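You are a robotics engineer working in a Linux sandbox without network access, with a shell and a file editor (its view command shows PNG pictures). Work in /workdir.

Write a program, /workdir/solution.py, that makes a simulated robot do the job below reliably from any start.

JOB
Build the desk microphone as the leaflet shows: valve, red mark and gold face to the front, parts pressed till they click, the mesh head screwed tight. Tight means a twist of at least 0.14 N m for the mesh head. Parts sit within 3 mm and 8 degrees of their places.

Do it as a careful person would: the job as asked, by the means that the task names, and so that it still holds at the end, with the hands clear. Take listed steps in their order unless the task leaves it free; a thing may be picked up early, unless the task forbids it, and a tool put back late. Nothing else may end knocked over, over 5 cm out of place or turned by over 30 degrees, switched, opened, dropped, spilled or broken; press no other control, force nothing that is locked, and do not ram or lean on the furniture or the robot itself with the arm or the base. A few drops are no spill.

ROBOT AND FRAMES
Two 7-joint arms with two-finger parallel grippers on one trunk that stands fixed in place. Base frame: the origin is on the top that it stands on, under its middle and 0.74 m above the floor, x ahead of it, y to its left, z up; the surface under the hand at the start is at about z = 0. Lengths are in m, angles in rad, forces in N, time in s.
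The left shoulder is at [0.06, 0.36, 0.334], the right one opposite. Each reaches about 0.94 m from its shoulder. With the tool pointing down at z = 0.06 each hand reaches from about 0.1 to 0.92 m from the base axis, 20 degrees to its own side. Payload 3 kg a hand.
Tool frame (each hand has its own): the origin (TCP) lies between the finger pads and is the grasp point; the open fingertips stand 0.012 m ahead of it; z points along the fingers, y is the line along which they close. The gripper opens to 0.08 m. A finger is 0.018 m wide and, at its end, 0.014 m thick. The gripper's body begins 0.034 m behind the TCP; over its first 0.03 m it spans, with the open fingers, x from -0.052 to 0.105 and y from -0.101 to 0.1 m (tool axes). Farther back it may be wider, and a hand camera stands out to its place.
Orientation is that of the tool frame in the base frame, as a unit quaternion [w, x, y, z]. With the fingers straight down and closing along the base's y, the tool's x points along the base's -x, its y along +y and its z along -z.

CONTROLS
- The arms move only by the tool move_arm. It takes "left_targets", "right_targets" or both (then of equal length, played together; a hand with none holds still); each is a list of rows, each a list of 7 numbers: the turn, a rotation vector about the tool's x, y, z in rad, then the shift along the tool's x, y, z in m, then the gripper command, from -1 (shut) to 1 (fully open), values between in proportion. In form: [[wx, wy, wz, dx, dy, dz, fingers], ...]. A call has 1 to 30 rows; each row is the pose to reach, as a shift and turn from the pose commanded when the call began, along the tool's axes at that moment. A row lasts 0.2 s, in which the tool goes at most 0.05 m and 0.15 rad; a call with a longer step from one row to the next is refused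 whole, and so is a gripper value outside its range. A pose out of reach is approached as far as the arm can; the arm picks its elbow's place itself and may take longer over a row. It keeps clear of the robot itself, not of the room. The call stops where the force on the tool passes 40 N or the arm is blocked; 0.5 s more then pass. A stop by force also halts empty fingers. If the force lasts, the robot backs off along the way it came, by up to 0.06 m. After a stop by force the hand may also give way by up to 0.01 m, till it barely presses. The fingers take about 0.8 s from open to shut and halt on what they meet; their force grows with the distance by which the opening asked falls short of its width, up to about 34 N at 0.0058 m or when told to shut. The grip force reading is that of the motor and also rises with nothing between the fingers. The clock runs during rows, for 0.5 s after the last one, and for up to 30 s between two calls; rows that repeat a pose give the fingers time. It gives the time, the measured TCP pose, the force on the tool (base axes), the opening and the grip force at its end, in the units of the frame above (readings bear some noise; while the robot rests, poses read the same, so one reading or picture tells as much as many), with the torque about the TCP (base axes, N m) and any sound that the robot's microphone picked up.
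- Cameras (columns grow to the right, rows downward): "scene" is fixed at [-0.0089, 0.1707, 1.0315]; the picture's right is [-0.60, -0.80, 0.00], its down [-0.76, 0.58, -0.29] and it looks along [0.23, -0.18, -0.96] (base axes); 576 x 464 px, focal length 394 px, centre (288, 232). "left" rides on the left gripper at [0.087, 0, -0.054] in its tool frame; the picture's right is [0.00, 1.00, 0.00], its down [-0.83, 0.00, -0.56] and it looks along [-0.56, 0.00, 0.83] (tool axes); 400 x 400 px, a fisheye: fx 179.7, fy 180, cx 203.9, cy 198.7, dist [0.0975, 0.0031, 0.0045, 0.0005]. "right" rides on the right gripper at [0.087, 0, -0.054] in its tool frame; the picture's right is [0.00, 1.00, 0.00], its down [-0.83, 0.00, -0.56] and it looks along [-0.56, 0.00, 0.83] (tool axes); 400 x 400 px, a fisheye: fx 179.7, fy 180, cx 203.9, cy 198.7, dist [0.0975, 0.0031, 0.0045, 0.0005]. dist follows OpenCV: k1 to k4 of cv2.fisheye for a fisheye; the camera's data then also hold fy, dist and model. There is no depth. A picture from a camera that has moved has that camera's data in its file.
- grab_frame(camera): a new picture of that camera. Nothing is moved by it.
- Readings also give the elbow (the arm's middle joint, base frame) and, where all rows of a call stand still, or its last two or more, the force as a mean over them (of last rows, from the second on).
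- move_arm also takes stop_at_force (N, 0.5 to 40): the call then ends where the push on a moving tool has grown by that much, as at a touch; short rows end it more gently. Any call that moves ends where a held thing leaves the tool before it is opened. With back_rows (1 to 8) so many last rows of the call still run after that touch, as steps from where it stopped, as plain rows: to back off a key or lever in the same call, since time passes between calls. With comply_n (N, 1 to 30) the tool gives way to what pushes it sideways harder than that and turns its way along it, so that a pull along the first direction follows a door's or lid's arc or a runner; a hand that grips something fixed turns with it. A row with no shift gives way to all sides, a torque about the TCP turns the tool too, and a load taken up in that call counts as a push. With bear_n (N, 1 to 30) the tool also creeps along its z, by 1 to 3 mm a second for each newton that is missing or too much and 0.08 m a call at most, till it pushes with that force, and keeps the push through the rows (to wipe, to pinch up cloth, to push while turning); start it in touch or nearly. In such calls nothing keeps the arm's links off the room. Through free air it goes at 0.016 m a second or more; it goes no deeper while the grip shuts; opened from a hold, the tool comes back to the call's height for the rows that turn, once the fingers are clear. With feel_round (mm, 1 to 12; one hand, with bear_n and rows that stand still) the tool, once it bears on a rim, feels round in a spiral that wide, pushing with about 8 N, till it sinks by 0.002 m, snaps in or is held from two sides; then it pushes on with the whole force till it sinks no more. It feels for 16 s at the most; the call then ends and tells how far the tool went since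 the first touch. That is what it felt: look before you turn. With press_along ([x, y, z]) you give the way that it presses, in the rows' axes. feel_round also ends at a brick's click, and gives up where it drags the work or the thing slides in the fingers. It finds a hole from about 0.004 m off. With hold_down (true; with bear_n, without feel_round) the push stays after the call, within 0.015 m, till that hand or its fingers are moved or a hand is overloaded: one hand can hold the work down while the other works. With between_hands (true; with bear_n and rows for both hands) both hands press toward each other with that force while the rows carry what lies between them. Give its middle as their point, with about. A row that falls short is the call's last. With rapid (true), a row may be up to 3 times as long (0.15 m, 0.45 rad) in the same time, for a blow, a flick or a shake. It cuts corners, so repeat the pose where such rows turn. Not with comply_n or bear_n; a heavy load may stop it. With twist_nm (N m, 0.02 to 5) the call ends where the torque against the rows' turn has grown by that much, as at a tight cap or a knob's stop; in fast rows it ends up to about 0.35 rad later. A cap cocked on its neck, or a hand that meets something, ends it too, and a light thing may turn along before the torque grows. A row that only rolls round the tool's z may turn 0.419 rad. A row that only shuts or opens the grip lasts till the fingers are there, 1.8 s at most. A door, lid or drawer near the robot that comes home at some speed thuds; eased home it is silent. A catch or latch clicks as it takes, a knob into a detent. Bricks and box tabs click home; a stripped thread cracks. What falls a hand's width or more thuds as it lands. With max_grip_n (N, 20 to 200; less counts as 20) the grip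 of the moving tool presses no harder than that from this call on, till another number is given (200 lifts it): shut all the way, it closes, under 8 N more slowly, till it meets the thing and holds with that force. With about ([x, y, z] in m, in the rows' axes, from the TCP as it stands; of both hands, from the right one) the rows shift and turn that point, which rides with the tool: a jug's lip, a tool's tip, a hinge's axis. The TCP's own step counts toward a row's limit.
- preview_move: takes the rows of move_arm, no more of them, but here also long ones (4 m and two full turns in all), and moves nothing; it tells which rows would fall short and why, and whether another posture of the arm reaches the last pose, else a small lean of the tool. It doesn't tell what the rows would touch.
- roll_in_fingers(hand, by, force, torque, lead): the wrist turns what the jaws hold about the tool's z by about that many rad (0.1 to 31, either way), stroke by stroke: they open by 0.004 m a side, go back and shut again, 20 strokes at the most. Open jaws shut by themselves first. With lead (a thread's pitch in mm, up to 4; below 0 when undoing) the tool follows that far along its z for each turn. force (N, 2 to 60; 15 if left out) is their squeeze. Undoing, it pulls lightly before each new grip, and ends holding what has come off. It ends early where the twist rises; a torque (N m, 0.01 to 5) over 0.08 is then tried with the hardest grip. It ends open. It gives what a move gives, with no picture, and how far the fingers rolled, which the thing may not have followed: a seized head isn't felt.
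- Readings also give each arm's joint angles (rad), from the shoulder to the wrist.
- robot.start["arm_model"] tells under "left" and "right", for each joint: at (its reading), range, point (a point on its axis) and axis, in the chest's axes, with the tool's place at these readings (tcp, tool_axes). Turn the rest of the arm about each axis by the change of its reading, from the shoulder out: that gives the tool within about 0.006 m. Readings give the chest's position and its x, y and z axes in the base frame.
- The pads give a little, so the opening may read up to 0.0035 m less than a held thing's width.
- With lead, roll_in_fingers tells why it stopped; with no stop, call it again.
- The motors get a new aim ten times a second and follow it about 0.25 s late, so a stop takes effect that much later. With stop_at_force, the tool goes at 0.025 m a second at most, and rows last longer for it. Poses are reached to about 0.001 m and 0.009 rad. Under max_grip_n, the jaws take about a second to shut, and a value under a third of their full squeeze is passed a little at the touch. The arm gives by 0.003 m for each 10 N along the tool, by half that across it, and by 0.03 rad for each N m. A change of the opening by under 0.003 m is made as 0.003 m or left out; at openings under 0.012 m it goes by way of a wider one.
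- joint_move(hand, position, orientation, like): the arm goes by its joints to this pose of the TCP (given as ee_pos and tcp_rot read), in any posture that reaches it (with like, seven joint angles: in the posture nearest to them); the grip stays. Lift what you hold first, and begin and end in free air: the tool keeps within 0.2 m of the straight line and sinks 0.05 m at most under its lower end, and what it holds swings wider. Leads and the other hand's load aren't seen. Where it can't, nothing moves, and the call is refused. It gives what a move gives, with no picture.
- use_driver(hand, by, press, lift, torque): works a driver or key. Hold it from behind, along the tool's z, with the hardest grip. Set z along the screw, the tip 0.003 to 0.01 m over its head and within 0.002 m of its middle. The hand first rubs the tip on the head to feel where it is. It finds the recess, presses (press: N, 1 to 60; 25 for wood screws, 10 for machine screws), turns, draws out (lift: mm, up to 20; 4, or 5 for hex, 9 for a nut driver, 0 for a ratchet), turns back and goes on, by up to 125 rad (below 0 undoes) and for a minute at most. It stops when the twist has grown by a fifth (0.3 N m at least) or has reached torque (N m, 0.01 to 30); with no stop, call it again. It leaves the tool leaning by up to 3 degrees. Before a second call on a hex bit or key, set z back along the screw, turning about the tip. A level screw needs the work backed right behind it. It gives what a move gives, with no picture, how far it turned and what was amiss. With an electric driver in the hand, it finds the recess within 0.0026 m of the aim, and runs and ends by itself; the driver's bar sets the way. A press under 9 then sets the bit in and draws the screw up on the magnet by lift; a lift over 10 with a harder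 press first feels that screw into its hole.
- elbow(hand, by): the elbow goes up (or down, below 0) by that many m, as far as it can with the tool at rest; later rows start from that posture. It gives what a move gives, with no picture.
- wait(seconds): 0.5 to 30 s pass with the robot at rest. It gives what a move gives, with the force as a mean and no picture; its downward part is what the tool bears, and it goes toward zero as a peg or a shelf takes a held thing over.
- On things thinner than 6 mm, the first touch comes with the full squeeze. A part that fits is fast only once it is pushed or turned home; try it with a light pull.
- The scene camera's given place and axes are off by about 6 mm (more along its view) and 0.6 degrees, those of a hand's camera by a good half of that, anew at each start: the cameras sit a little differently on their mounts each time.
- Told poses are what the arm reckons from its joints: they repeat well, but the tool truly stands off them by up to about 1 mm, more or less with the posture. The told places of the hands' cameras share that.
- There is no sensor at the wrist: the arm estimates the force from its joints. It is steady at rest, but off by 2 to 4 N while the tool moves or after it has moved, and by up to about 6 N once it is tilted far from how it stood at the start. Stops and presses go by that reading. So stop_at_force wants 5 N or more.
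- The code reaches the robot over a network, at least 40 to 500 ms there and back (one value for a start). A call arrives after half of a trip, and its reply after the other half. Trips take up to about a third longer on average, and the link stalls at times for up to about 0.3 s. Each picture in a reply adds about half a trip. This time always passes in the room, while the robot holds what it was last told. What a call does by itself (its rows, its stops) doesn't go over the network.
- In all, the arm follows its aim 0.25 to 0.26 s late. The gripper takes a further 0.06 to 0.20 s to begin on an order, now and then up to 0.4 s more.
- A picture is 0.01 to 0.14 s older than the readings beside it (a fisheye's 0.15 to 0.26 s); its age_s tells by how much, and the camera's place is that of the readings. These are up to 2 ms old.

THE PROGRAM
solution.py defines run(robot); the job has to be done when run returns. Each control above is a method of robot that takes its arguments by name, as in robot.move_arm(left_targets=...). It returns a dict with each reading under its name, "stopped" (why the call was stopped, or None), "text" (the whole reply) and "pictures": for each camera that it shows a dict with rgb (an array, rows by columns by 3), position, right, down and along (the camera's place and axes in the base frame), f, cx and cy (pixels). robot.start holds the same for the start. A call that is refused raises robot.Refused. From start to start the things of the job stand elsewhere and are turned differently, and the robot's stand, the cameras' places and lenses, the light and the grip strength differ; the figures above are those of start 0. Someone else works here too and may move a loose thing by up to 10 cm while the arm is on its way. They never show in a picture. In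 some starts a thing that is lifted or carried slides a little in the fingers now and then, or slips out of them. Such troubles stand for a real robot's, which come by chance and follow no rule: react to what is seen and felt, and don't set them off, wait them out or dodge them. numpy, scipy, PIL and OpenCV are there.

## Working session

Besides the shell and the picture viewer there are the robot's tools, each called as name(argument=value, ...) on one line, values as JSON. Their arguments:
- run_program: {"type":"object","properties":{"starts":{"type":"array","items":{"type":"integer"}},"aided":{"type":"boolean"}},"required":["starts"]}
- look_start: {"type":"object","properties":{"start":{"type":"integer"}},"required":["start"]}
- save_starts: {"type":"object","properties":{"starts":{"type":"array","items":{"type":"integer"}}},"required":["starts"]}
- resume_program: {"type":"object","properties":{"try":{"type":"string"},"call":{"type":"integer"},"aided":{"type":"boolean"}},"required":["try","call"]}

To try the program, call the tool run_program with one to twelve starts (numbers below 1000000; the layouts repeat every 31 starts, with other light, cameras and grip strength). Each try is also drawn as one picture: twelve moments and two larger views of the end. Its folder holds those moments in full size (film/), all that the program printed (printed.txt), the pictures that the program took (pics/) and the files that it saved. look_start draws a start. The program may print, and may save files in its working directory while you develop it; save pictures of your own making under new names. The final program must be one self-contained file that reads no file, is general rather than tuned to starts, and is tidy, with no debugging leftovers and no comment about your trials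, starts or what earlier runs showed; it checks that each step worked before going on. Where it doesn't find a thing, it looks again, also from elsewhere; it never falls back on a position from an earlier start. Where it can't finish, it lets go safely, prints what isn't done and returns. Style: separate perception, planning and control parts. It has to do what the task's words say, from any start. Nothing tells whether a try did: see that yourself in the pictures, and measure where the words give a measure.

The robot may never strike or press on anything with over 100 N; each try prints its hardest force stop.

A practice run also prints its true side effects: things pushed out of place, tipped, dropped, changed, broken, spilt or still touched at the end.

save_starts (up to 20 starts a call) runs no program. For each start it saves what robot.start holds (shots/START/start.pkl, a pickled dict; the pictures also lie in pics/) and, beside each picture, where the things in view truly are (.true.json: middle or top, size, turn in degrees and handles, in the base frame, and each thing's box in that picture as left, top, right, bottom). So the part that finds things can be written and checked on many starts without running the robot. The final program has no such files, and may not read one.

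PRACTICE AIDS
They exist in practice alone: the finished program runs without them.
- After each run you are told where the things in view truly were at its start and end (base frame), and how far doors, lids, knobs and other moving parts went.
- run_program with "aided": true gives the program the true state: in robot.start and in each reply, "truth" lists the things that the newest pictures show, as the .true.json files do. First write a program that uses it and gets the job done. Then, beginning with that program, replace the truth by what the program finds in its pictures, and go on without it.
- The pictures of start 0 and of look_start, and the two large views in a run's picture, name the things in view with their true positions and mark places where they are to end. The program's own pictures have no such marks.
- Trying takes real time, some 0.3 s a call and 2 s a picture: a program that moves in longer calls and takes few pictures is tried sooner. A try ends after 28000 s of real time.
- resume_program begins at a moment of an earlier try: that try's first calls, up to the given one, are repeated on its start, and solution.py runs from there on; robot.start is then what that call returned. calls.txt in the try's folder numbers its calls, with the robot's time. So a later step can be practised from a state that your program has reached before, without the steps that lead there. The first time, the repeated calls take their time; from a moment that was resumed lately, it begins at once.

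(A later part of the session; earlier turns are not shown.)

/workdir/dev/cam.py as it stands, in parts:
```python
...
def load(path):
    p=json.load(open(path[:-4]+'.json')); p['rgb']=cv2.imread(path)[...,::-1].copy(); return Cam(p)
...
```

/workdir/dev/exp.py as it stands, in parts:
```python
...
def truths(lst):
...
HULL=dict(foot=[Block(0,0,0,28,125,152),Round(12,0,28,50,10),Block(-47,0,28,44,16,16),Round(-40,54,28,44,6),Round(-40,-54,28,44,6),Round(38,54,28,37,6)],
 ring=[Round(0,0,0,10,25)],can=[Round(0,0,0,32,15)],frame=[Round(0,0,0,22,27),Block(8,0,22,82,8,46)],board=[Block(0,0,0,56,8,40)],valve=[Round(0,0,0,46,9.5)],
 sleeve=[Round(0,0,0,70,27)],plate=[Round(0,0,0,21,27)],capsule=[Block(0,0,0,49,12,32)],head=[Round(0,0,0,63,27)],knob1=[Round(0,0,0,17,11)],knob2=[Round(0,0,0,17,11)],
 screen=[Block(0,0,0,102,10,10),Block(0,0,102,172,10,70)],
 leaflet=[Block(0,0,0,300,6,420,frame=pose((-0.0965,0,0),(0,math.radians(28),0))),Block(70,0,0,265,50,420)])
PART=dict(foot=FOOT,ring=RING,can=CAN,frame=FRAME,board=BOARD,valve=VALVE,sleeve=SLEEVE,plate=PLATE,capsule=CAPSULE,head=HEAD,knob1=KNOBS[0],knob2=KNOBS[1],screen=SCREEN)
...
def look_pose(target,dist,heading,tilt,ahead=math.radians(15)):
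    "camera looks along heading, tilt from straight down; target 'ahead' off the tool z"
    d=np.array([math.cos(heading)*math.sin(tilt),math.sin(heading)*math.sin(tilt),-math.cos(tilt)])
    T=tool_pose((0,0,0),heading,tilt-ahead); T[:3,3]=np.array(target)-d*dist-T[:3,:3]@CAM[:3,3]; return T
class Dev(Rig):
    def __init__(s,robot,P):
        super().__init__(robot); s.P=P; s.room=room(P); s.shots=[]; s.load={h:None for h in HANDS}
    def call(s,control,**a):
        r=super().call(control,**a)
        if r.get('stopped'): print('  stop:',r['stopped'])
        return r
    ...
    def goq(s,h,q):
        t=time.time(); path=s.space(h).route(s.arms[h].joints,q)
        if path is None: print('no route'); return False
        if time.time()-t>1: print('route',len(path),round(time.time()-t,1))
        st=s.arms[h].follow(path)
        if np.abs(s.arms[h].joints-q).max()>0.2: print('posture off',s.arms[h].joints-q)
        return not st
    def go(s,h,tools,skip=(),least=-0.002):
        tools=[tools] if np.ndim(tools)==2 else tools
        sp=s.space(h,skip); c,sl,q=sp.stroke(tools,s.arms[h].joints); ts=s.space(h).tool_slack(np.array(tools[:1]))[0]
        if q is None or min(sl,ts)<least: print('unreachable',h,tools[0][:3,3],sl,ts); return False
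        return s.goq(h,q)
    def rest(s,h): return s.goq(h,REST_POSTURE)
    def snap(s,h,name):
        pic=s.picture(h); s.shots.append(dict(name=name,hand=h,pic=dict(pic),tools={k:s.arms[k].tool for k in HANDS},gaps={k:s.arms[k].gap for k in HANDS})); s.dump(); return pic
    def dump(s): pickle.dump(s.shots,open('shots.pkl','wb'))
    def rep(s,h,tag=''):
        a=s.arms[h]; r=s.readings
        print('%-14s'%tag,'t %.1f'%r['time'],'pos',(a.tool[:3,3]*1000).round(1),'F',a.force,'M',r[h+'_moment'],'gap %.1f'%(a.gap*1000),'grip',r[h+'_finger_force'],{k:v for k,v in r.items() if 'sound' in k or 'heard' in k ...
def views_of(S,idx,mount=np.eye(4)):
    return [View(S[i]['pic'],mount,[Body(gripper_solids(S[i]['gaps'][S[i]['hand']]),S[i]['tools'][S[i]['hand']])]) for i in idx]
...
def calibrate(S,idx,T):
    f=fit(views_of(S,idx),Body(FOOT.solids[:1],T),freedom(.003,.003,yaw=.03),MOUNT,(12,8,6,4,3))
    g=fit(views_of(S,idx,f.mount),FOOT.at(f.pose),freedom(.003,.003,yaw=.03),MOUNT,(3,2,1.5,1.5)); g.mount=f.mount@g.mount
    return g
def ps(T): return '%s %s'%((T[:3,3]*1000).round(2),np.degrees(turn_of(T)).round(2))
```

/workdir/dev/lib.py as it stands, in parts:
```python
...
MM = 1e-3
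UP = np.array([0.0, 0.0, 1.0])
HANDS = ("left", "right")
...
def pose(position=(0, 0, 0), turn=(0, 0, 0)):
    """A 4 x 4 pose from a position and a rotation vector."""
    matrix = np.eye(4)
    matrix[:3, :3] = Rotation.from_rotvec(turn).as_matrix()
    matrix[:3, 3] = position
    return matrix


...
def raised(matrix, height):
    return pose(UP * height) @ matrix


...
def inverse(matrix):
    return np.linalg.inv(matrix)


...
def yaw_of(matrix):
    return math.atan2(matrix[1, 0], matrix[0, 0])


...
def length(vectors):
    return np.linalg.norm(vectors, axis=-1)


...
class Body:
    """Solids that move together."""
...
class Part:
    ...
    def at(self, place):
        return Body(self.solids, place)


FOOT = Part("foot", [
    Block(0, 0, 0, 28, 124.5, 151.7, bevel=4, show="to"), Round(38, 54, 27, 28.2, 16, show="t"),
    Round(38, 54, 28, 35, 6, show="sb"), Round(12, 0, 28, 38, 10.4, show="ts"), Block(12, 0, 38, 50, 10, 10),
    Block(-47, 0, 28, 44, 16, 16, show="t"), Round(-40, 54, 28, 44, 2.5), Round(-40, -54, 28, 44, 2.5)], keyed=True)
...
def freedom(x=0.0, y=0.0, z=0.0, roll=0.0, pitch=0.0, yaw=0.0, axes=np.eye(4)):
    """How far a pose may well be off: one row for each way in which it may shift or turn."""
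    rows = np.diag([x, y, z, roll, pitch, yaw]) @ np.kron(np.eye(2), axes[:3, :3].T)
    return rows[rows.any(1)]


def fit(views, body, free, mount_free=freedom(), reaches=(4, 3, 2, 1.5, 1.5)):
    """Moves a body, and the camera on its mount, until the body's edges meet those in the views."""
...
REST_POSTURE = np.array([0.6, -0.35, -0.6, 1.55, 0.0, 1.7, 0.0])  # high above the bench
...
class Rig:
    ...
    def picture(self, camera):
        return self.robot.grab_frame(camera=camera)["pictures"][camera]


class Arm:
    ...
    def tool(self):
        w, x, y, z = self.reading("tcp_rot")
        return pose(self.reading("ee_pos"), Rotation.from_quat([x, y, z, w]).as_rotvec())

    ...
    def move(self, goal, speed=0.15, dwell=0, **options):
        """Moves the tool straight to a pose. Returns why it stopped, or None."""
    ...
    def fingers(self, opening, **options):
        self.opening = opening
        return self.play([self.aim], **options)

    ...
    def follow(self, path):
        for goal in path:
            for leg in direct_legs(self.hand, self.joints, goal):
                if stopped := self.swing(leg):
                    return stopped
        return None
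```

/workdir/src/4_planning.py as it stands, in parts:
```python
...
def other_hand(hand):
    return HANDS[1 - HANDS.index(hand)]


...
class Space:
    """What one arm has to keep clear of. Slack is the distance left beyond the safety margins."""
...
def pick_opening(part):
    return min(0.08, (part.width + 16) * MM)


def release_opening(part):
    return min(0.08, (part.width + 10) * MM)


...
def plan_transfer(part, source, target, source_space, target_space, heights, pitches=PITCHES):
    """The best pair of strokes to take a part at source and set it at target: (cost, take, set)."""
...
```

```bash
cd /workdir/dev; cat a.txt b.txt | sort -n; nproc; top -bn1 | head -12
```

```text
0 ring:r-20/3.5/5,1 can:r-10/2.0/4,10 frame:l-20/2.6/1,34 board:l0/2.9/4,8 valve:l0/3.1/4,2 sleeve:r0/2.3/4,11 plate:l-10/2.5/5,6 capsule:l20/2.5/4,17 head:r-10/1.6/4,21 knob1:r20/2.9/5,6 knob2:r20/3.5/5,6 screen:l10/2.5/4,7 38s
1 ring:r-20/3.4/5,1 can:l-10/2.1/4,10 frame:l0/1.6/4,32 board:l-10/2.5/4,7 valve:l0/3.1/4,2 sleeve:r-10/2.3/4,11 plate:l-10/2.6/5,6 capsule:l20/2.5/4,17 head:r-10/1.8/4,21 knob1:r-20/2.9/5,5 knob2:l-20/3.0/5,5 screen:l10/2.5/4,7 37s
2 ring:r-20/3.5/5,1 can:r-10/2.1/4,10 frame:l0/1.6/4,32 board:l-30/4.3/0,5 valve:l0/3.1/4,2 sleeve:r-10/2.3/4,10 plate:l10/3.2/5,6 capsule:l20/2.4/4,17 head:r-10/1.7/4,21 knob1:r-20/2.9/5,5 knob2:r20/3.9/5,6 screen:l10/2.6/4,7 35s
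3 ring:r-10/3.4/5,0 can:r-10/2.0/4,10 frame:l0/1.8/4,32 board:l-10/2.4/4,7 valve:l0/3.1/4,2 sleeve:r0/2.6/4,11 plate:l10/2.5/5,6 capsule:l20/2.6/4,17 head:r-10/1.6/4,21 knob1:r-20/3.0/5,5 knob2:l-30/3.3/5,7 screen:l10/2.5/4,7 40s
4 ring:r-10/3.4/5,0 can:r-10/2.0/4,10 frame:l0/2.0/4,32 board:l-10/2.6/4,7 valve:l0/3.1/4,2 sleeve:r0/2.2/4,11 plate:l0/2.5/5,5 capsule:l20/2.5/4,17 head:r-10/1.7/4,21 knob1:r20/2.9/5,6 knob2:l-30/3.4/5,7 screen:l10/2.5/4,7 41s
5 ring:r20/4.2/2,1 can:r-10/2.0/4,10 frame:l-20/2.2/4,34 board:l-10/2.6/4,7 valve:l0/3.1/4,2 sleeve:r0/2.5/4,11 plate:l-10/2.5/5,6 capsule:l20/2.5/4,17 head:r-10/1.6/4,23 knob1:r-20/2.9/5,5 knob2:r20/3.5/5,6 screen:l10/2.6/4,7 38s
6 ring:r-10/3.4/5,0 can:r0/2.0/4,9 frame:l0/1.7/4,32 board:l-20/2.9/4,6 valve:l0/3.1/4,2 sleeve:r0/2.3/4,10 plate:l10/2.9/5,6 capsule:l20/2.5/4,17 head:r-10/1.6/4,23 knob1:r-20/2.9/5,5 knob2:l-20/3.0/5,5 screen:l10/2.6/4,7 42s
7 ring:r-10/3.4/5,0 can:r0/2.1/4,9 frame:l-10/1.8/4,33 board:l-10/2.5/4,7 valve:l0/3.1/4,2 sleeve:r0/2.2/4,11 plate:l0/2.4/5,5 capsule:l20/2.5/4,17 head:r-10/1.5/4,21 knob1:r20/2.9/5,6 knob2:l-20/3.2/5,5 screen:l10/2.5/4,7 40s
8 ring:r-10/3.4/5,0 can:r-10/2.0/4,10 frame:l-10/1.9/4,33 board:l-10/3.0/4,7 valve:l0/3.0/4,2 sleeve:r0/2.6/4,11 plate:l10/3.0/5,6 capsule:l20/2.3/4,17 head:r0/1.5/4,21 knob1:r20/2.9/5,6 knob2:l-20/3.0/5,5 screen:l0/2.5/4,7 42s
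9 ring:l-20/3.6/4,1 can:r-10/2.0/4,10 frame:l0/1.6/4,32 board:l-10/2.5/4,7 valve:l0/3.1/4,2 sleeve:r-10/2.3/4,11 plate:l0/2.5/5,5 capsule:l20/2.5/4,17 head:r-10/1.8/4,18 knob1:r-20/2.9/5,5 knob2:l20/3.6/5,6 screen:l10/2.6/4,7 40s
10 ring:r-10/3.5/5,0 can:r-10/2.0/4,10 frame:l0/1.5/4,32 board:l0/2.3/4,8 valve:l0/3.1/4,2 sleeve:r0/2.5/4,11 plate:l0/2.6/5,5 capsule:l20/2.5/4,17 head:r-10/1.6/4,21 knob1:r20/3.0/5,6 knob2:l-30/3.1/5,7 screen:l10/2.5/4,7 41s
11 ring:r-20/3.5/5,1 can:r-10/2.0/4,10 frame:l0/1.6/4,32 board:l-10/2.5/4,7 valve:l0/3.1/4,2 sleeve:r0/2.4/4,11 plate:l10/2.6/5,6 capsule:l20/2.5/4,17 head:r-10/1.7/4,21 knob1:r20/2.9/5,6 knob2:l-30/3.3/5,7 screen:l10/2.5/4,7 40s
12 ring:r-10/3.4/5,0 can:r-10/2.0/4,10 frame:l0/1.6/4,32 board:l0/2.3/4,8 valve:l0/3.1/4,2 sleeve:r0/2.5/4,11 plate:l0/3.0/5,5 capsule:l20/2.5/4,17 head:r-10/1.6/4,23 knob1:r20/2.9/5,6 knob2:l-30/3.2/5,7 screen:l10/2.6/4,7 40s
13 ring:l-20/3.5/5,1 can:r-10/2.0/4,10 frame:l0/1.6/4,32 board:l-20/2.9/4,6 valve:l0/3.1/4,2 sleeve:r10/2.6/4,11 plate:l20/3.2/5,6 capsule:l20/2.4/4,17 head:r0/1.5/4,21 knob1:r-20/3.1/5,5 knob2:l-20/3.2/5,5 screen:l10/2.5/4,7 36s
14 ring:l10/4.1/5,0 can:r-10/2.0/4,10 frame:l-20/2.7/1,34 board:l-10/2.4/4,7 valve:l0/3.1/4,2 sleeve:r-10/2.3/4,11 plate:l0/2.6/5,5 capsule:l20/2.5/4,17 head:r-10/1.8/4,21 knob1:r-20/2.9/5,5 knob2:l-20/2.9/5,5 screen:l10/2.5/4,7 43s
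15 ring:l-10/3.4/5,0 can:r-10/2.0/4,10 frame:l0/1.6/4,32 board:l0/2.3/4,8 valve:l0/3.1/4,2 sleeve:r-10/2.3/4,11 plate:l10/3.0/5,6 capsule:l20/2.2/4,17 head:r-10/1.8/4,21 knob1:r-20/2.9/5,5 knob2:l-30/3.1/5,7 screen:l20/3.3/4,8 39s
16 ring:l20/4.3/3,1 can:r-10/2.0/4,10 frame:l0/1.6/4,32 board:l-10/2.5/4,7 valve:l0/3.1/4,2 sleeve:r10/2.6/4,11 plate:l10/2.7/5,6 capsule:l20/2.6/4,17 head:r-10/1.7/4,18 knob1:r-20/3.1/5,5 knob2:r20/3.4/5,6 screen:l10/2.5/4,7 35s
17 ring:l-10/3.4/5,0 can:r-10/2.0/4,10 frame:l0/1.7/4,32 board:l0/2.3/4,8 valve:l0/3.1/4,2 sleeve:r0/2.3/4,11 plate:l20/3.1/5,6 capsule:l20/2.0/4,17 head:r-20/1.9/4,18 knob1:r-20/2.9/5,5 knob2:l-20/3.0/5,5 screen:l20/3.3/4,8 40s
18 ring:r-10/3.4/5,0 can:l-10/2.0/4,10 frame:l-10/1.9/4,33 board:l-20/2.9/4,6 valve:l0/3.1/4,2 sleeve:r0/2.6/4,11 plate:l20/3.4/5,6 capsule:l20/2.4/4,17 head:r0/1.5/4,21 knob1:r-20/3.0/5,5 knob2:r20/3.4/5,6 screen:l0/2.5/4,7 42s
19 ring:l-10/3.4/5,0 can:r-10/2.1/4,10 frame:l0/1.6/4,32 board:l-20/2.8/4,6 valve:l0/3.1/4,2 sleeve:r-10/2.6/4,11 plate:l10/2.6/5,6 capsule:l20/2.3/4,17 head:r0/1.5/4,22 knob1:r-20/3.0/5,5 knob2:l-20/3.0/5,5 screen:l10/2.5/4,7 45s
20 ring:r-20/3.6/5,1 can:l-10/2.0/4,10 frame:l0/1.6/4,32 board:l0/2.8/4,8 valve:l0/3.1/4,2 sleeve:r0/2.3/4,11 plate:l-10/3.1/5,6 capsule:l20/2.3/4,17 head:r-10/1.7/4,18 knob1:r-20/2.9/5,5 knob2:r20/3.7/5,6 screen:l10/2.5/4,7 37s
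21 ring:r-20/3.5/5,1 can:r-10/2.0/4,10 frame:l0/1.6/4,32 board:l0/2.8/4,8 valve:l0/3.1/4,2 sleeve:r-10/2.4/4,11 plate:l0/3.0/5,5 capsule:l20/2.5/4,17 head:r-10/1.9/4,21 knob1:r-20/2.9/5,5 knob2:l-30/3.1/5,7 screen:l10/2.5/4,7 39s
22 ring:l-10/3.4/5,0 can:r-10/2.0/4,10 frame:l10/2.3/4,34 board:l-10/2.5/4,7 valve:l0/3.1/4,2 sleeve:r0/2.6/4,11 plate:l10/2.6/5,6 capsule:l20/2.5/4,17 head:r-10/1.6/4,21 knob1:r-20/2.9/5,5 knob2:l-20/3.1/5,5 screen:l10/2.5/4,7 40s
23 ring:r-20/3.5/5,1 can:r-10/2.0/4,10 frame:l0/1.6/4,32 board:l-10/2.4/4,7 valve:l0/3.1/4,2 sleeve:r0/2.3/4,11 plate:l-10/2.6/5,6 capsule:l20/2.3/4,17 head:r-10/1.7/4,21 knob1:r20/2.9/5,6 knob2:l-30/3.2/5,7 screen:l10/2.6/4,7 41s
24 ring:r10/3.5/5,0 can:r-10/2.0/4,10 frame:l-10/1.7/4,33 board:l-10/2.5/4,7 valve:l0/3.1/4,2 sleeve:r-10/2.5/4,11 plate:l0/2.5/5,5 capsule:l20/2.6/4,17 head:r-10/1.7/4,18 knob1:r-20/2.9/5,5 knob2:l-20/2.9/5,5 screen:l10/2.5/4,7 44s
25 ring:l20/3.7/5,1 can:r-10/2.1/4,10 frame:NONE board:l-10/2.4/4,7 valve:l0/3.1/4,2 sleeve:r-10/2.3/4,11 plate:l10/3.0/5,6 capsule:l20/2.5/4,17 head:r-20/1.9/4,18 knob1:r-20/2.9/5,5 knob2:l-30/3.4/5,7 screen:l20/2.9/4,8 35s
26 ring:l-10/3.6/5,0 can:r-10/2.0/4,10 frame:l0/1.6/4,32 board:l0/2.9/4,8 valve:l0/3.1/4,2 sleeve:r-10/2.2/4,10 plate:l0/2.6/5,5 capsule:l20/2.5/4,17 head:r-10/1.7/4,21 knob1:r-20/2.9/5,5 knob2:l-20/3.1/5,5 screen:l10/2.6/4,7 41s
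27 ring:r-10/3.6/5,0 can:r-10/2.0/4,10 frame:l-10/1.9/4,33 board:l0/2.3/4,8 valve:l0/3.1/4,2 sleeve:r0/2.2/4,11 plate:l0/2.6/5,5 capsule:l20/2.5/4,17 head:r-10/1.7/4,21 knob1:r20/2.9/5,6 knob2:l-20/2.9/5,5 screen:l10/2.6/4,7 41s
2
top - 04:34:12 up 45 min,  0 users,  load average: 2.06, 1.78, 0.98
Tasks: 83 total, 3 running, 80 sleep, 0 d-sleep, 0 stopped, 0 zombie
%Cpu(s): 97.7 us,  2.3 sy,  0.0 ni,  0.0 id,  0.0 wa,  0.0 hi,  0.0 si,  0.0 st 
MiB Mem :   3984.7 total,   3694.8 free,    341.9 used,    140.9 buff/cache     
MiB Swap:      0.0 total,      0.0 free,      0.0 used.   3642.8 avail Mem 

  PID USER      PR  NI    VIRT    RES    SHR S  %CPU  %MEM     TIME+ COMMAND
 2061 agent     20   0  476432  87736  44160 R  99.0   2.2   9:41.74 python3.13
 2062 agent     20   0  476796  88024  44112 R  99.0   2.2   9:45.29 python3.13
    1 root      10 -10   65416  13292  10072 S   0.0   0.3   0:07.61 process_a+
    2 root      20   0       0      0      0 S   0.0   0.0   0:00.00 kthreadd
    3 root      20   0       0      0      0 S   0.0   0.0   0:00.00 pool_work+
```

```bash
cd /workdir; tail -n 3 dev/a.txt dev/b.txt; python - <<'EOF'
s=open('dev/exp.py').read()
s=s.replace("""        st=s.arms[h].follow(path)
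""","""        try: st=s.arms[h].follow(path)
        except s.robot.Refused as e: print('refused',e); return False
""")
s=s.replace("pic=s.picture(h); s.shots","s.call('wait',seconds=0.5); pic=s.picture(h); s.shots")
s=s.replace("{k:v for k,v in r.items() if 'sound' in k or 'heard' in k})","[l for l in r['text'].split('\\n') if not l.startswith(('left','right','time','chest'))])")
s+='''
def state_save(d,name): pickle.dump(dict(P=d.P,M=d.M,foot=d.foot,calls=d.calls),open(name+'.pkl','wb'))
def assemble(d,n,grip=20,press=30):
    part=PART[n]; P=d.P; print('-----',n,'call',d.calls); res=[]
    seat=P['foot']@pose(np.array(part.seat)*MM); hs=(0.05,part.entry*MM+0.03)
    for h in HANDS:
        a=Space(h,d.room+[Body(HULL[m],T) for m,T in P.items()],REST_POSTURE,pick_opening(part))
        b=Space(h,d.room+[Body(HULL[m],T) for m,T in P.items() if m!=n],REST_POSTURE,release_opening(part))
        res.append((*plan_transfer(part,P[n],seat,a,b,hs),h))
    c,tk,st,h=min(res,key=lambda r:r[0]); a=d.arms[h]; o=other_hand(h)
    print(h,'pitch %.0f'%-math.degrees(math.asin(tk.low[2,0])),'heading %.0f %.0f'%(math.degrees(yaw_of(tk.low))+180,math.degrees(yaw_of(st.low))+180))
    if np.abs(d.arms[o].joints-REST_POSTURE).max()>0.2: d.rest(o)
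    a.fingers(pick_opening(part)); d.goq(h,tk.posture); d.snap(h,n+' hover')
    v=views_of(d.shots,[-1],d.M[h])
    f=fit(v,part.at(P[n]),freedom(.002,.002,yaw=0.02*part.keyed)); print('lying',ps(P[n]),'fit',ps(f.pose),round(f.support,2),f.count)
    src=f.pose if f.support>0.6 and length(f.pose[:3,3]-P[n][:3,3])<0.002 and n!='board' else P[n]
    G=src@inverse(P[n])@tk.low
    a.move(raised(G,0.02),0.1); a.move(G,0.04,stop_at_force=10); d.rep(h,'down'); held=inverse(a.tool)@src
    a.fingers(0,max_grip_n=grip); d.rep(h,'grip')
    if part.keyed is False: held[1,3]=0
    a.move(raised(G,tk.height),0.06); d.rep(h,'lift')
    nominal=inverse(G)@src; held=nominal.copy()
    d.load[h]=part.at(held); del P[n]; d.snap(h,n+' held')
    d.goq(h,st.posture); d.snap(h,n+' over')
    def aim():
        v=views_of(d.shots,[-1],d.M[h]); v[0].blockers+=[Body(HULL[m],T) for m,T in P.items() if m in d.done]+[part.at(a.tool@held)]
        f=fit(v,FOOT.at(P['foot']),freedom(.002,.002,.001,yaw=0.02)); print('foot',ps(f.pose),round(f.support,2),f.count)
        return f.pose
    F=aim(); low=F@inverse(P['foot'])@st.low
    a.move(raised(low,part.entry*MM+0.004),0.06); d.snap(h,n+' near'); aim()
    print('expect z',low[2,3]*1000)
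    a.move(raised(low,-0.006),0.025,stop_at_force=7); d.rep(h,'touch')
    d.call('wait',seconds=0.5); d.rep(h,'wait')
    a.move(raised(a.aim,-0.02),0.02,stop_at_force=press); d.rep(h,'press')
    d.call('wait',seconds=0.5); d.rep(h,'wait')
    a.move(raised(a.aim,0.003),0.02); d.rep(h,'ease'); print('above seat %.1f'%((a.tool[2,3]-low[2,3])*1000))
    d.snap(h,n+' in')
    a.fingers(release_opening(part)); d.load[h]=None; P[n]=seat; d.done.append(n); d.rep(h,'open')
    a.move(raised(low,st.height+0.02),0.1); d.snap(h,n+' after')
'''
s=s.replace("s.shots=[]; s.load","s.shots=[]; s.calls=0; s.done=[]; s.load").replace("        r=super().call(control,**a)\n","        r=super().call(control,**a); s.calls+=1\n").replace("pic=s.picture(h); s.shots","pic=s.picture(h); s.calls+=1; s.shots")
open('dev/exp.py','w').write(s)
EOF
cat > solution.py <<'EOF'
import sys
sys.path.insert(0,'/workdir/dev')
from exp import *
D=math.radians
def run(robot):
    P=truths(robot.start['truth']); d=Dev(robot,P); d.M={}
    for h in HANDS: d.rest(h)
    for h in HANDS:
        c=P['foot'][:3,3]+UP*0.03; k=len(d.shots); s=-1 if h=='left' else 1
        for hd,tl,di,ah in((0,25,.16,20),(70,25,.16,25),(140,20,.14,15),(70,10,.2,5),(-30,35,.14,30)):
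            if d.go(h,look_pose(c,di,D(hd*s),D(tl),D(ah))): d.snap(h,'foot')
        idx=range(k,len(d.shots)); f=calibrate(d.shots,idx,P['foot']); d.M[h]=f.mount; print(h,ps(f.pose),ps(f.mount),f.support)
        for i in idx: print(i,ps(fit(views_of(d.shots,[i],f.mount),FOOT.at(f.pose),freedom(.003,.003,.003,yaw=.03)).pose))
        d.rest(h)
    pickle.dump(d.M,open('M.pkl','wb'))
    for n in 'ring can frame board valve sleeve plate capsule'.split(): assemble(d,n)
EOF
```

```text
==> dev/a.txt <==
24 ring:r10/3.5/5,0 can:r-10/2.0/4,10 frame:l-10/1.7/4,33 board:l-10/2.5/4,7 valve:l0/3.1/4,2 sleeve:r-10/2.5/4,11 plate:l0/2.5/5,5 capsule:l20/2.6/4,17 head:r-10/1.7/4,18 knob1:r-20/2.9/5,5 knob2:l-20/2.9/5,5 screen:l10/2.5/4,7 44s
26 ring:l-10/3.6/5,0 can:r-10/2.0/4,10 frame:l0/1.6/4,32 board:l0/2.9/4,8 valve:l0/3.1/4,2 sleeve:r-10/2.2/4,10 plate:l0/2.6/5,5 capsule:l20/2.5/4,17 head:r-10/1.7/4,21 knob1:r-20/2.9/5,5 knob2:l-20/3.1/5,5 screen:l10/2.6/4,7 41s
28 ring:r-20/3.7/5,1 can:r-10/2.0/4,10 frame:l0/1.7/4,32 board:l-10/2.5/4,7 valve:l0/3.1/4,2 sleeve:r0/2.5/4,11 plate:l10/3.2/5,6 capsule:l20/2.4/4,17 head:r-10/1.7/4,21 knob1:r-20/2.9/5,5 knob2:l-30/3.1/5,7 screen:l10/2.6/4,7 42s

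==> dev/b.txt <==
25 ring:l20/3.7/5,1 can:r-10/2.1/4,10 frame:NONE board:l-10/2.4/4,7 valve:l0/3.1/4,2 sleeve:r-10/2.3/4,11 plate:l10/3.0/5,6 capsule:l20/2.5/4,17 head:r-20/1.9/4,18 knob1:r-20/2.9/5,5 knob2:l-30/3.4/5,7 screen:l20/2.9/4,8 35s
27 ring:r-10/3.6/5,0 can:r-10/2.0/4,10 frame:l-10/1.9/4,33 board:l0/2.3/4,8 valve:l0/3.1/4,2 sleeve:r0/2.2/4,11 plate:l0/2.6/5,5 capsule:l20/2.5/4,17 head:r-10/1.7/4,21 knob1:r20/2.9/5,6 knob2:l-20/2.9/5,5 screen:l10/2.6/4,7 41s
29 ring:r-10/3.7/5,0 can:r-10/2.0/4,10 frame:l0/1.6/4,32 board:l-10/2.6/4,7 valve:l0/3.1/4,2 sleeve:r0/2.6/4,11 plate:l10/3.1/5,6 capsule:l20/2.5/4,17 head:r-10/1.6/4,18 knob1:r-20/2.9/5,5 knob2:l-30/3.2/5,7 screen:l10/2.5/4,7 42s
```

run_program(starts=[9], aided=true)

```text
start 9: the program ran to its end; ended at 340 s after 269 calls; force stops 2, the hardest at 40 N; side effects: none; picture: runs/010_start9/film.png
truly, at the start (base frame, m): microphone foot middle [0.248, -0.082, 0.025], turned -92.0 degrees; damper ring middle [0.221, 0.07, 0.005], turned -89.0 degrees; green amplifier board middle [0.32, -0.21, 0.036], turned -90.0 degrees; body sleeve middle [0.332, 0.309, 0.035], turned -115.0 degrees; transformer can middle [0.285, 0.079, 0.016], turned -106.0 degrees; microphone frame middle [0.128, -0.164, 0.041], turned -103.0 degrees; glass valve middle [0.315, -0.275, 0.038], turned -90.0 degrees; head plate middle [0.252, -0.234, 0.011], turned -62.0 degrees; gold capsule middle [0.315, -0.33, 0.037], turned -90.0 degrees; mesh head middle [0.144, 0.108, 0.032], turned -118.0 degrees; cream knob middle [0.297, 0.129, 0.009], turned -79.0 degrees; cream knob middle [0.243, 0.221, 0.009], turned -117.0 degrees; pop screen middle [0.315, -0.405, 0.091], turned -90.0 degrees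; microphone leaflet middle [0.563, 0.107, 0.133], turned -86.0 degrees
truly, at the end (base frame, m): microphone foot middle [0.248, -0.081, 0.025], turned -91.0 degrees; damper ring middle [0.259, -0.081, 0.033], turned -106.0 degrees; green amplifier board middle [0.367, -0.165, 0.004], turned -147.0 degrees; body sleeve middle [0.26, -0.081, 0.091], turned -121.0 degrees; transformer can middle [0.287, -0.028, 0.045], turned -121.0 degrees; microphone frame middle [0.26, -0.081, 0.079], turned -91.0 degrees; head plate middle [0.26, -0.08, 0.131], turned -93.0 degrees; gold capsule middle [0.26, -0.08, 0.159], turned -92.0 degrees; mesh head middle [0.144, 0.108, 0.032], turned -118.0 degrees; cream knob middle [0.297, 0.129, 0.009], turned -79.0 degrees; cream knob middle [0.243, 0.221, 0.009], turned -117.0 degrees; pop screen middle [0.315, -0.405, 0.091], turned -90.0 degrees; microphone leaflet middle [0.563, 0.107, 0.133], turned -86.0 degrees
pen           t 306.9 pos [259.8 -83.4 138.7] F [ 1.3 -0.3  0.1] M [-0.03, 0.08, -0.01] gap 63.9 grip 0.1 ['stops so far: 2, the hardest at 40 N']
----- capsule call 242
left pitch 20 heading 270 268
lying [ 315. -330.   12.] [0. 0. 0.] fit [ 316.2  -331.58   12.  ] [0.   0.   0.26] 0.84 50
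down           t 317.2 pos [ 316.  -331.4   52.7] F [-0.1  1.4  0.6] M [-0.11, -0.06, 0.17] gap 28.9 grip 0.1 ['stops so far: 2, the hardest at 40 N']
grip           t 319.0 pos [ 315.8 -331.4   52.7] F [-0.3  1.3  0.6] M [-0.1, -0.06, 0.17] gap 11.9 grip 16.9 ['stops so far: 2, the hardest at 40 N']
lift           t 320.6 pos [ 316.  -331.4  102.3] F [ 0.2  1.8 -0.4] M [-0.05, -0.04, -0.08] gap 11.9 grip 17.2 ['stops so far: 2, the hardest at 40 N']
foot [247.88 -82.92   0.07] [ 0.    0.   -1.66] 1.0 67
foot [247.84 -82.38   0.22] [ 0.    0.   -1.66] 1.0 71
expect z 170.4242446909802
  stop: stopped in row 4 (left hand): the force on the tool changed by as much as was asked; the commanded pose now lies on the row's line, as far along as the tool got
touch          t 330.5 pos [259.5 -83.2 174. ] F [ 1.8 -0.9 -4.3] M [-0.17, -0.17, 0.05] gap 11.9 grip 17.0 ['heard: snap', 'stops so far: 2, the hardest at 40 N', "stopped in row 4 (left hand): the force on the tool changed by as much as was asked; the commanded pose now lies on the row's line, as far along as the tool got"]
wait           t 331.6 pos [259.5 -83.2 174. ] F [ 1.6 -0.6 -4.6] M [-0.18, -0.13, 0.05] gap 11.9 grip 17.6 ['stops so far: 2, the hardest at 40 N']
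  stop: stopped in row 5 (left hand): the force on the tool changed by as much as was asked; the commanded pose now lies on the row's line, as far along as the tool got
press          t 333.2 pos [260.3 -84.6 166.9] F [-0.7  0.8  0.1] M [-0.15, -0.21, -0.04] gap 11.9 grip 19.9 ['heard: pop, pop', 'stops so far: 2, the hardest at 40 N', "stopped in row 5 (left hand): the force on the tool changed by as much as was asked; the commanded pose now lies on the row's line, as far along as the tool got"]
wait           t 334.3 pos [259.8 -83.6 166.7] F [0.4 0.8 0.8] M [-0.05, -0.08, -0.08] gap 11.9 grip 19.6 ['stops so far: 2, the hardest at 40 N']
ease           t 335.1 pos [260.  -83.4 169.4] F [0.4 1.3 0.4] M [0.0, -0.12, -0.17] gap 11.9 grip 19.3 ['heard: snap', 'stops so far: 2, the hardest at 40 N']
above seat -1.0
open           t 337.3 pos [260.  -83.4 169.3] F [0.4 1.2 0.7] M [0.03, -0.11, -0.17] gap 21.8 grip 0.0 ['stops so far: 2, the hardest at 40 N']
```

```bash
cd /workdir; cat runs/010_start9/printed.txt | sed -e "s/'stops so far[^']*'//; s/, \"stopped in.*//; s/: the force on the tool changed.*/ touch/" | cut -c1-200
```

```text
left [248.4  -82.69   0.  ] [ 0.    0.   -1.57] [-0.4  -2.28  3.58] [-0.21  0.03  0.05] 0.9773359894752502
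0 [248.56 -82.77   0.07] [ 0.    0.   -1.55]
1 [248.33 -82.56   0.07] [ 0.    0.   -1.58]
2 [248.44 -82.81   0.07] [ 0.    0.   -1.52]
3 [248.31 -82.69  -0.03] [ 0.    0.   -1.53]
4 [248.53 -82.63  -0.16] [ 0.    0.   -1.66]
right [247.38 -82.79   0.  ] [ 0.    0.   -1.72] [ 3.22  0.29 -4.13] [-0.19  0.25 -0.15] 0.9624615907669067
5 [247.3  -82.58  -0.15] [ 0.    0.   -1.73]
6 [247.37 -82.73  -0.03] [ 0.    0.   -1.71]
7 [247.41 -82.79   0.03] [ 0.    0.   -1.69]
8 [247.38 -82.83  -0.07] [ 0.   0.  -1.7]
9 [247.29 -82.93   0.11] [ 0.    0.   -1.85]
----- ring call 38
left pitch -20 heading 316 298
lying [221.  70.   0.] [0. 0. 1.] fit [222.4   68.77   0.  ] [0. 0. 1.] 0.98 91
down           t 69.2 pos [222.3  68.9  16.4] F [1.1 0.7 1.7] M [-0.08, -0.1, -0.06] gap 66.0 grip 0.1 []
grip           t 71.0 pos [222.2  68.9  16.3] F [0.9 0.5 1.8] M [-0.08, -0.09, -0.05] gap 46.2 grip 18.2 []
lift           t 72.7 pos [221.9  69.2  66.3] F [ 0.7 -0.1 -0.6] M [0.0, -0.04, -0.17] gap 46.2 grip 18.5 []
foot [248.1  -82.26   0.21] [ 0.    0.   -1.57] 1.0 145
foot [248.28 -82.54   0.34] [ 0.    0.   -1.54] 0.95 180
expect z 44.56840871687828
  stop: stopped in row 7 (left hand) touch
touch          t 81.2 pos [259.7 -82.9  44.5] F [ 0.5 -0.4  1.7] M [0.02, 0.11, 0.03] gap 46.2 grip 19.0 ["stopped in row 7 (left hand) touch
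wait           t 82.3 pos [259.7 -82.8  44.5] F [ 0.4 -0.6  1. ] M [0.02, 0.07, 0.03] gap 46.2 grip 18.7 []
  stop: stopped in row 4 (left hand) touch
press          t 83.8 pos [259.7 -83.   44.2] F [-0.2 -0.7  1.1] M [0.02, -0.06, 0.02] gap 46.2 grip 19.3 ["stopped in row 4 (left hand) touch
wait           t 84.9 pos [259.8 -82.9  44.3] F [ 0.1 -0.5  0.1] M [0.01, -0.03, 0.03] gap 46.2 grip 19.1 []
ease           t 85.7 pos [259.7 -82.6  47.2] F [-0.4 -0.6 -0.4] M [0.04, -0.07, -0.28] gap 46.2 grip 18.6 []
above seat 2.6
open           t 87.9 pos [259.6 -82.6  47. ] F [-0.5 -0.7 -0.2] M [0.04, -0.08, -0.29] gap 60.5 grip 0.1 []
----- can call 66
right pitch -10 heading 59 43
lying [285.  79.   0.] [  0.   0. -16.] fit [285.49  77.86   0.  ] [  0.   0. -16.] 0.57 58
down           t 108.8 pos [285.4  78.8  25.5] F [-1.4  1.1 -0.8] M [-0.01, -0.09, 0.1] gap 45.9 grip 0.1 []
grip           t 110.6 pos [285.4  78.7  25.3] F [-1.3  1.2 -0.9] M [-0.02, -0.06, 0.09] gap 28.9 grip 20.5 []
lift           t 112.2 pos [284.7  79.   75.2] F [-1.1  1.7 -4. ] M [-0.11, -0.07, -0.02] gap 28.9 grip 20.7 []
foot [247.12 -82.33  -0.01] [ 0.    0.   -1.63] 0.98 193
foot [247.33 -82.32   0.1 ] [ 0.    0.   -1.62] 0.94 200
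expect z 53.370087644977616
  stop: stopped in row 4 (right hand) touch
touch          t 119.8 pos [287.4 -29.   55.5] F [-0.2  1.7 -0.6] M [-0.08, -0.1, 0.16] gap 28.9 grip 20.8 ["stopped in row 4 (right hand) touch
wait           t 120.9 pos [287.2 -29.2  55.5] F [ 3.1  2.8 -1.1] M [-0.03, -0.15, 0.17] gap 28.9 grip 20.4 []
  stop: stopped in row 5 (right hand): the force on the tool passed its limit at 40 N (the readings are from after the stop); the commanded pose is now the measured one
press          t 122.6 pos [288.3 -28.1  48.9] F [-0.8  1.1  1.5] M [-0.15, -0.23, 0.15] gap 28.9 grip 20.6 ['heard: snap', , 'stopped in row 5 (right hand): the force on the tool passed its limit at 
wait           t 123.6 pos [288.3 -28.1  48.9] F [-0.8  1.4  0.9] M [-0.17, -0.21, 0.16] gap 28.9 grip 20.8 []
ease           t 124.5 pos [288.3 -28.2  48.9] F [ 1.1  4.1 -8.4] M [-0.13, -0.24, 0.17] gap 28.9 grip 20.9 []
above seat -4.5
open           t 127.1 pos [288.4 -28.1  48.9] F [-1.2  1.5  0.8] M [-0.15, -0.2, 0.15] gap 39.8 grip 0.1 []
----- frame call 96
left pitch 0 heading 347 358
lying [ 128. -164.    0.] [  0.   0. -13.] fit [ 129.35 -164.95    0.  ] [  0.     0.   -13.07] 0.72 130
down           t 141.7 pos [ 136.9 -167.4   67.8] F [0.1 0.9 1.1] M [0.01, -0.01, 0.07] gap 60.5 grip 0.1 []
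grip           t 143.3 pos [ 137.4 -166.4   67.9] F [-0.2  1.   1. ] M [0.0, -0.16, -0.01] gap 44.5 grip 20.8 []
lift           t 144.9 pos [ 136.6 -166.4  117.8] F [ 0.6 -0.2 -1.8] M [0.09, -0.09, -0.26] gap 44.5 grip 19.9 []
foot [248.03 -82.77   0.03] [ 0.   0.  -1.7] 0.99 74
foot [248.48 -82.76  -0.01] [ 0.    0.   -1.61] 0.99 88
expect z 106.0269367743777
  stop: stopped in row 3 (left hand) touch
touch          t 152.6 pos [268.  -83.2 116.1] F [ 0.8  0.4 -0.7] M [0.0, -0.04, 0.04] gap 44.5 grip 20.3 [
wait           t 153.7 pos [268.  -83.3 116.1] F [ 0.7  0.3 -0.9] M [0.01, -0.03, 0.05] gap 44.5 grip 20.6 []
press          t 155.4 pos [269.2 -83.  101.9] F [ 1.6  6.5 13. ] M [0.24, -0.08, -0.12] gap 44.5 grip 21.0 ['heard: snap', ]
wait           t 156.5 pos [269.2 -83.  101.9] F [ 1.6  6.4 13.1] M [0.22, -0.09, -0.11] gap 44.5 grip 20.7 []
ease           t 157.3 pos [269.1 -82.6 101.9] F [1.8 4.5 6.2] M [0.08, -0.24, -0.05] gap 44.5 grip 20.6 []
above seat -4.1
open           t 160.0 pos [269.1 -82.6 101.9] F [ 0.  -0.6  0.2] M [0.02, -0.21, 0.04] gap 55.4 grip 0.0 []
----- board call 126
left pitch -10 heading 270 268
lying [ 316. -210.    8.] [0. 0. 0.] fit [ 316.3  -209.68    8.  ] [0.   0.   0.41] 0.6 44
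down           t 171.7 pos [ 316.3 -209.9   59.7] F [ 0.  -0.1  1. ] M [-0.02, -0.09, 0.08] gap 17.3 grip 0.1 []
grip           t 173.1 pos [ 316.  -209.9   59.8] F [-1.7 -0.3  1.7] M [-0.05, -0.08, 0.06] gap 1.0 grip 41.1 []
lift           t 174.7 pos [ 316.5 -210.   109.2] F [-0.2  0.6  0.1] M [-0.12, -0.08, -0.27] gap 1.0 grip 40.5 []
foot [248.37 -82.24   0.  ] [ 0.    0.   -1.68] 0.97 75
foot [248.13 -82.54   0.22] [ 0.    0.   -1.67] 1.0 79
expect z 109.38052691463852
  stop: stopped in row 3 (left hand) touch
touch          t 182.3 pos [268.7 -83.1 172.1] F [-0.5  0.   0.4] M [-0.07, -0.08, -0.09] gap 1.0 grip 40.7 [
wait           t 183.4 pos [268.7 -83.  172.1] F [-0.6 -0.2 -0.5] M [-0.05, -0.06, -0.1] gap 1.0 grip 41.0 []
  stop: stopped in row 4 (left hand) touch
press          t 184.9 pos [269.2 -83.2 172. ] F [-1.   0.2  2.3] M [0.0, -0.09, -0.06] gap 1.0 grip 40.6 [
wait           t 186.0 pos [267.9 -82.6 171.9] F [-0.5  0.   0.8] M [-0.02, -0.15, 0.04] gap 1.0 grip 40.8 []
ease           t 186.7 pos [267.9 -82.9 174.9] F [0.2 0.4 0.1] M [-0.12, -0.07, -0.12] gap 1.0 grip 41.2 []
above seat 65.5
open           t 188.9 pos [267.9 -82.9 174.7] F [0.2 0.4 0.2] M [-0.11, -0.08, -0.13] gap 11.9 grip 0.0 []
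----- valve call 153
left pitch 0 heading 315 358
lying [ 315. -275.   15.] [0. 0. 0.] fit [ 315.64 -275.92   15.  ] [0. 0. 0.] 0.81 31
down           t 201.1 pos [ 315.9 -276.    50.5] F [ 0.2 -0.4  0.5] M [0.05, -0.03, 0.01] gap 35.0 grip 0.0 []
grip           t 202.7 pos [ 315.8 -275.9   50.5] F [ 0.2 -0.3  0.5] M [0.04, -0.03, 0.01] gap 18.0 grip 20.2 []
lift           t 204.3 pos [ 315.6 -275.6  100.3] F [-0.3 -0.2 -0.6] M [0.15, -0.21, -0.16] gap 18.0 grip 20.3 []
foot [248.36 -82.81   0.09] [ 0.    0.   -1.69] 1.0 85
foot [248.43 -82.77  -0.13] [ 0.    0.   -1.67] 0.9 98
expect z 94.093066354669
  stop: stopped in row 3 (left hand) touch
touch          t 213.4 pos [249.  -82.4  99.2] F [-1.2  1.2  1.4] M [-0.16, -0.13, 0.07] gap 18.0 grip 19.8 [
wait           t 214.4 pos [249.  -82.4  99.2] F [-1.2  1.1  1. ] M [-0.17, -0.14, 0.08] gap 18.0 grip 20.9 []
  stop: stopped in row 5 (left hand) touch
press          t 216.0 pos [248.7 -81.9  95.7] F [ 0.9  1.5 -3.9] M [-0.12, -0.22, -0.13] gap 18.0 grip 20.9 ['heard: snap', 
wait           t 217.1 pos [248.7 -82.   95.7] F [-0.9  4.4 -3.7] M [-0.09, -0.17, -0.14] gap 18.0 grip 20.6 []
ease           t 217.9 pos [248.7 -81.9  95.7] F [ -0.7   3.2 -12.2] M [-0.13, -0.16, -0.13] gap 18.0 grip 20.2 []
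above seat 1.6
open           t 220.9 pos [248.8 -82.1  95.9] F [-0.2  1.   1. ] M [-0.1, -0.05, 0.02] gap 28.9 grip 0.0 []
----- sleeve call 181
right pitch -10 heading 65 58
lying [332. 309.   0.] [  0.   0. -25.] fit [332.98 308.06   0.  ] [  0.   0. -25.] 0.85 145
down           t 243.3 pos [333.3 308.2  59.3] F [-2.7  0.1  0.2] M [0.1, -0.22, 0.24] gap 69.7 grip 0.0 []
grip           t 244.7 pos [333.3 308.2  59.3] F [-2.3  0.   0.1] M [0.09, -0.17, 0.24] gap 53.7 grip 20.4 []
lift           t 246.3 pos [333.1 307.9 109.2] F [-1.   0.3 -0.6] M [0.04, 0.0, 0.02] gap 53.7 grip 20.5 []
foot [246.93 -82.38   0.29] [ 0.    0.   -1.85] 1.0 76
foot [246.84 -82.61   0.18] [ 0.    0.   -1.84] 1.0 83
expect z 111.66956168331289
  stop: stopped in row 16 (right hand) touch
touch          t 258.2 pos [259.4 -82.5 115.2] F [-1.4  2.   0. ] M [-0.05, -0.13, 0.18] gap 53.7 grip 20.1 [
wait           t 259.3 pos [259.4 -82.5 115.2] F [-1.1  2.  -0.6] M [-0.05, -0.1, 0.16] gap 53.7 grip 20.2 []
  stop: stopped in row 6 (right hand): the force on the tool passed its limit at 40 N (the readings are from after the stop); the commanded pose is now the measured one
press          t 261.3 pos [260.2 -81.  104.1] F [-0.5  0.9 -0.7] M [0.02, -0.02, 0.18] gap 53.7 grip 20.1 [, 'stopped in row 6 (right hand): the force on the tool passed its limit at 40 N (the readin
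wait           t 262.4 pos [260.2 -81.  104.1] F [-0.5  0.6 -0.1] M [0.03, -0.04, 0.18] gap 53.7 grip 20.4 []
ease           t 263.2 pos [260.1 -80.6 107.2] F [-1.2 -1.3 -1.9] M [0.2, -0.14, 0.07] gap 53.7 grip 20.6 []
above seat -4.5
open           t 265.4 pos [260.1 -80.6 107.2] F [-1.1 -1.3 -1.3] M [0.22, -0.13, 0.07] gap 63.9 grip 0.0 []
----- plate call 211
left pitch 0 heading 328 298
lying [ 252. -234.    0.] [ 0.  0. 28.] fit [ 253.23 -235.34    0.  ] [ 0.    0.   28.22] 0.75 133
down           t 287.5 pos [ 253.6 -235.2   18.7] F [0.3 0.  1.1] M [0.09, -0.1, -0.04] gap 69.7 grip 0.2 []
grip           t 289.1 pos [ 253.6 -235.2   18.7] F [0.3 0.1 1.2] M [0.08, -0.12, -0.04] gap 53.0 grip 19.8 []
lift           t 290.7 pos [ 253.  -235.1   69.2] F [ 0.1 -0.7 -0.9] M [0.16, -0.15, -0.24] gap 53.0 grip 20.1 []
foot [247.77 -82.41  -0.19] [ 0.   0.  -1.7] 1.0 90
foot [248.17 -82.33  -0.15] [ 0.    0.   -1.64] 1.0 95
expect z 135.81234430491475
  stop: stopped in row 3 (left hand) touch
touch          t 299.6 pos [260.  -83.4 140.3] F [ 0.7 -0.6  1.4] M [0.06, 0.04, -0.04] gap 53.0 grip 18.9 [
wait           t 300.7 pos [260.  -83.4 140.3] F [ 0.6 -0.6  1.1] M [0.07, 0.03, -0.02] gap 53.0 grip 18.5 []
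  stop: stopped in row 6 (left hand) touch
press          t 302.4 pos [259.8 -83.4 138.8] F [ 1.  -0.7  1.1] M [0.05, 0.02, 0.09] gap 53.0 grip 19.5 ['heard: snap', 
wait           t 303.5 pos [259.8 -83.4 138.8] F [ 1.  -1.1  0.4] M [0.05, 0.02, 0.08] gap 53.0 grip 19.1 []
ease           t 304.3 pos [259.8 -83.3 138.8] F [ 1.6 -6.7 -7.7] M [0.0, 0.0, 0.11] gap 53.0 grip 19.4 []
above seat 3.0
open           t 306.9 pos [259.8 -83.4 138.7] F [ 1.3 -0.3  0.1] M [-0.03, 0.08, -0.01] gap 63.9 grip 0.1 []
----- capsule call 242
left pitch 20 heading 270 268
lying [ 315. -330.   12.] [0. 0. 0.] fit [ 316.2  -331.58   12.  ] [0.   0.   0.26] 0.84 50
down           t 317.2 pos [ 316.  -331.4   52.7] F [-0.1  1.4  0.6] M [-0.11, -0.06, 0.17] gap 28.9 grip 0.1 []
grip           t 319.0 pos [ 315.8 -331.4   52.7] F [-0.3  1.3  0.6] M [-0.1, -0.06, 0.17] gap 11.9 grip 16.9 []
lift           t 320.6 pos [ 316.  -331.4  102.3] F [ 0.2  1.8 -0.4] M [-0.05, -0.04, -0.08] gap 11.9 grip 17.2 []
foot [247.88 -82.92   0.07] [ 0.    0.   -1.66] 1.0 67
foot [247.84 -82.38   0.22] [ 0.    0.   -1.66] 1.0 71
expect z 170.4242446909802
  stop: stopped in row 4 (left hand) touch
touch          t 330.5 pos [259.5 -83.2 174. ] F [ 1.8 -0.9 -4.3] M [-0.17, -0.17, 0.05] gap 11.9 grip 17.0 ['heard: snap', 
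wait           t 331.6 pos [259.5 -83.2 174. ] F [ 1.6 -0.6 -4.6] M [-0.18, -0.13, 0.05] gap 11.9 grip 17.6 []
  stop: stopped in row 5 (left hand) touch
press          t 333.2 pos [260.3 -84.6 166.9] F [-0.7  0.8  0.1] M [-0.15, -0.21, -0.04] gap 11.9 grip 19.9 ['heard: pop, pop', 
wait           t 334.3 pos [259.8 -83.6 166.7] F [0.4 0.8 0.8] M [-0.05, -0.08, -0.08] gap 11.9 grip 19.6 []
ease           t 335.1 pos [260.  -83.4 169.4] F [0.4 1.3 0.4] M [0.0, -0.12, -0.17] gap 11.9 grip 19.3 ['heard: snap', ]
above seat -1.0
open           t 337.3 pos [260.  -83.4 169.3] F [0.4 1.2 0.7] M [0.03, -0.11, -0.17] gap 21.8 grip 0.0 []
```

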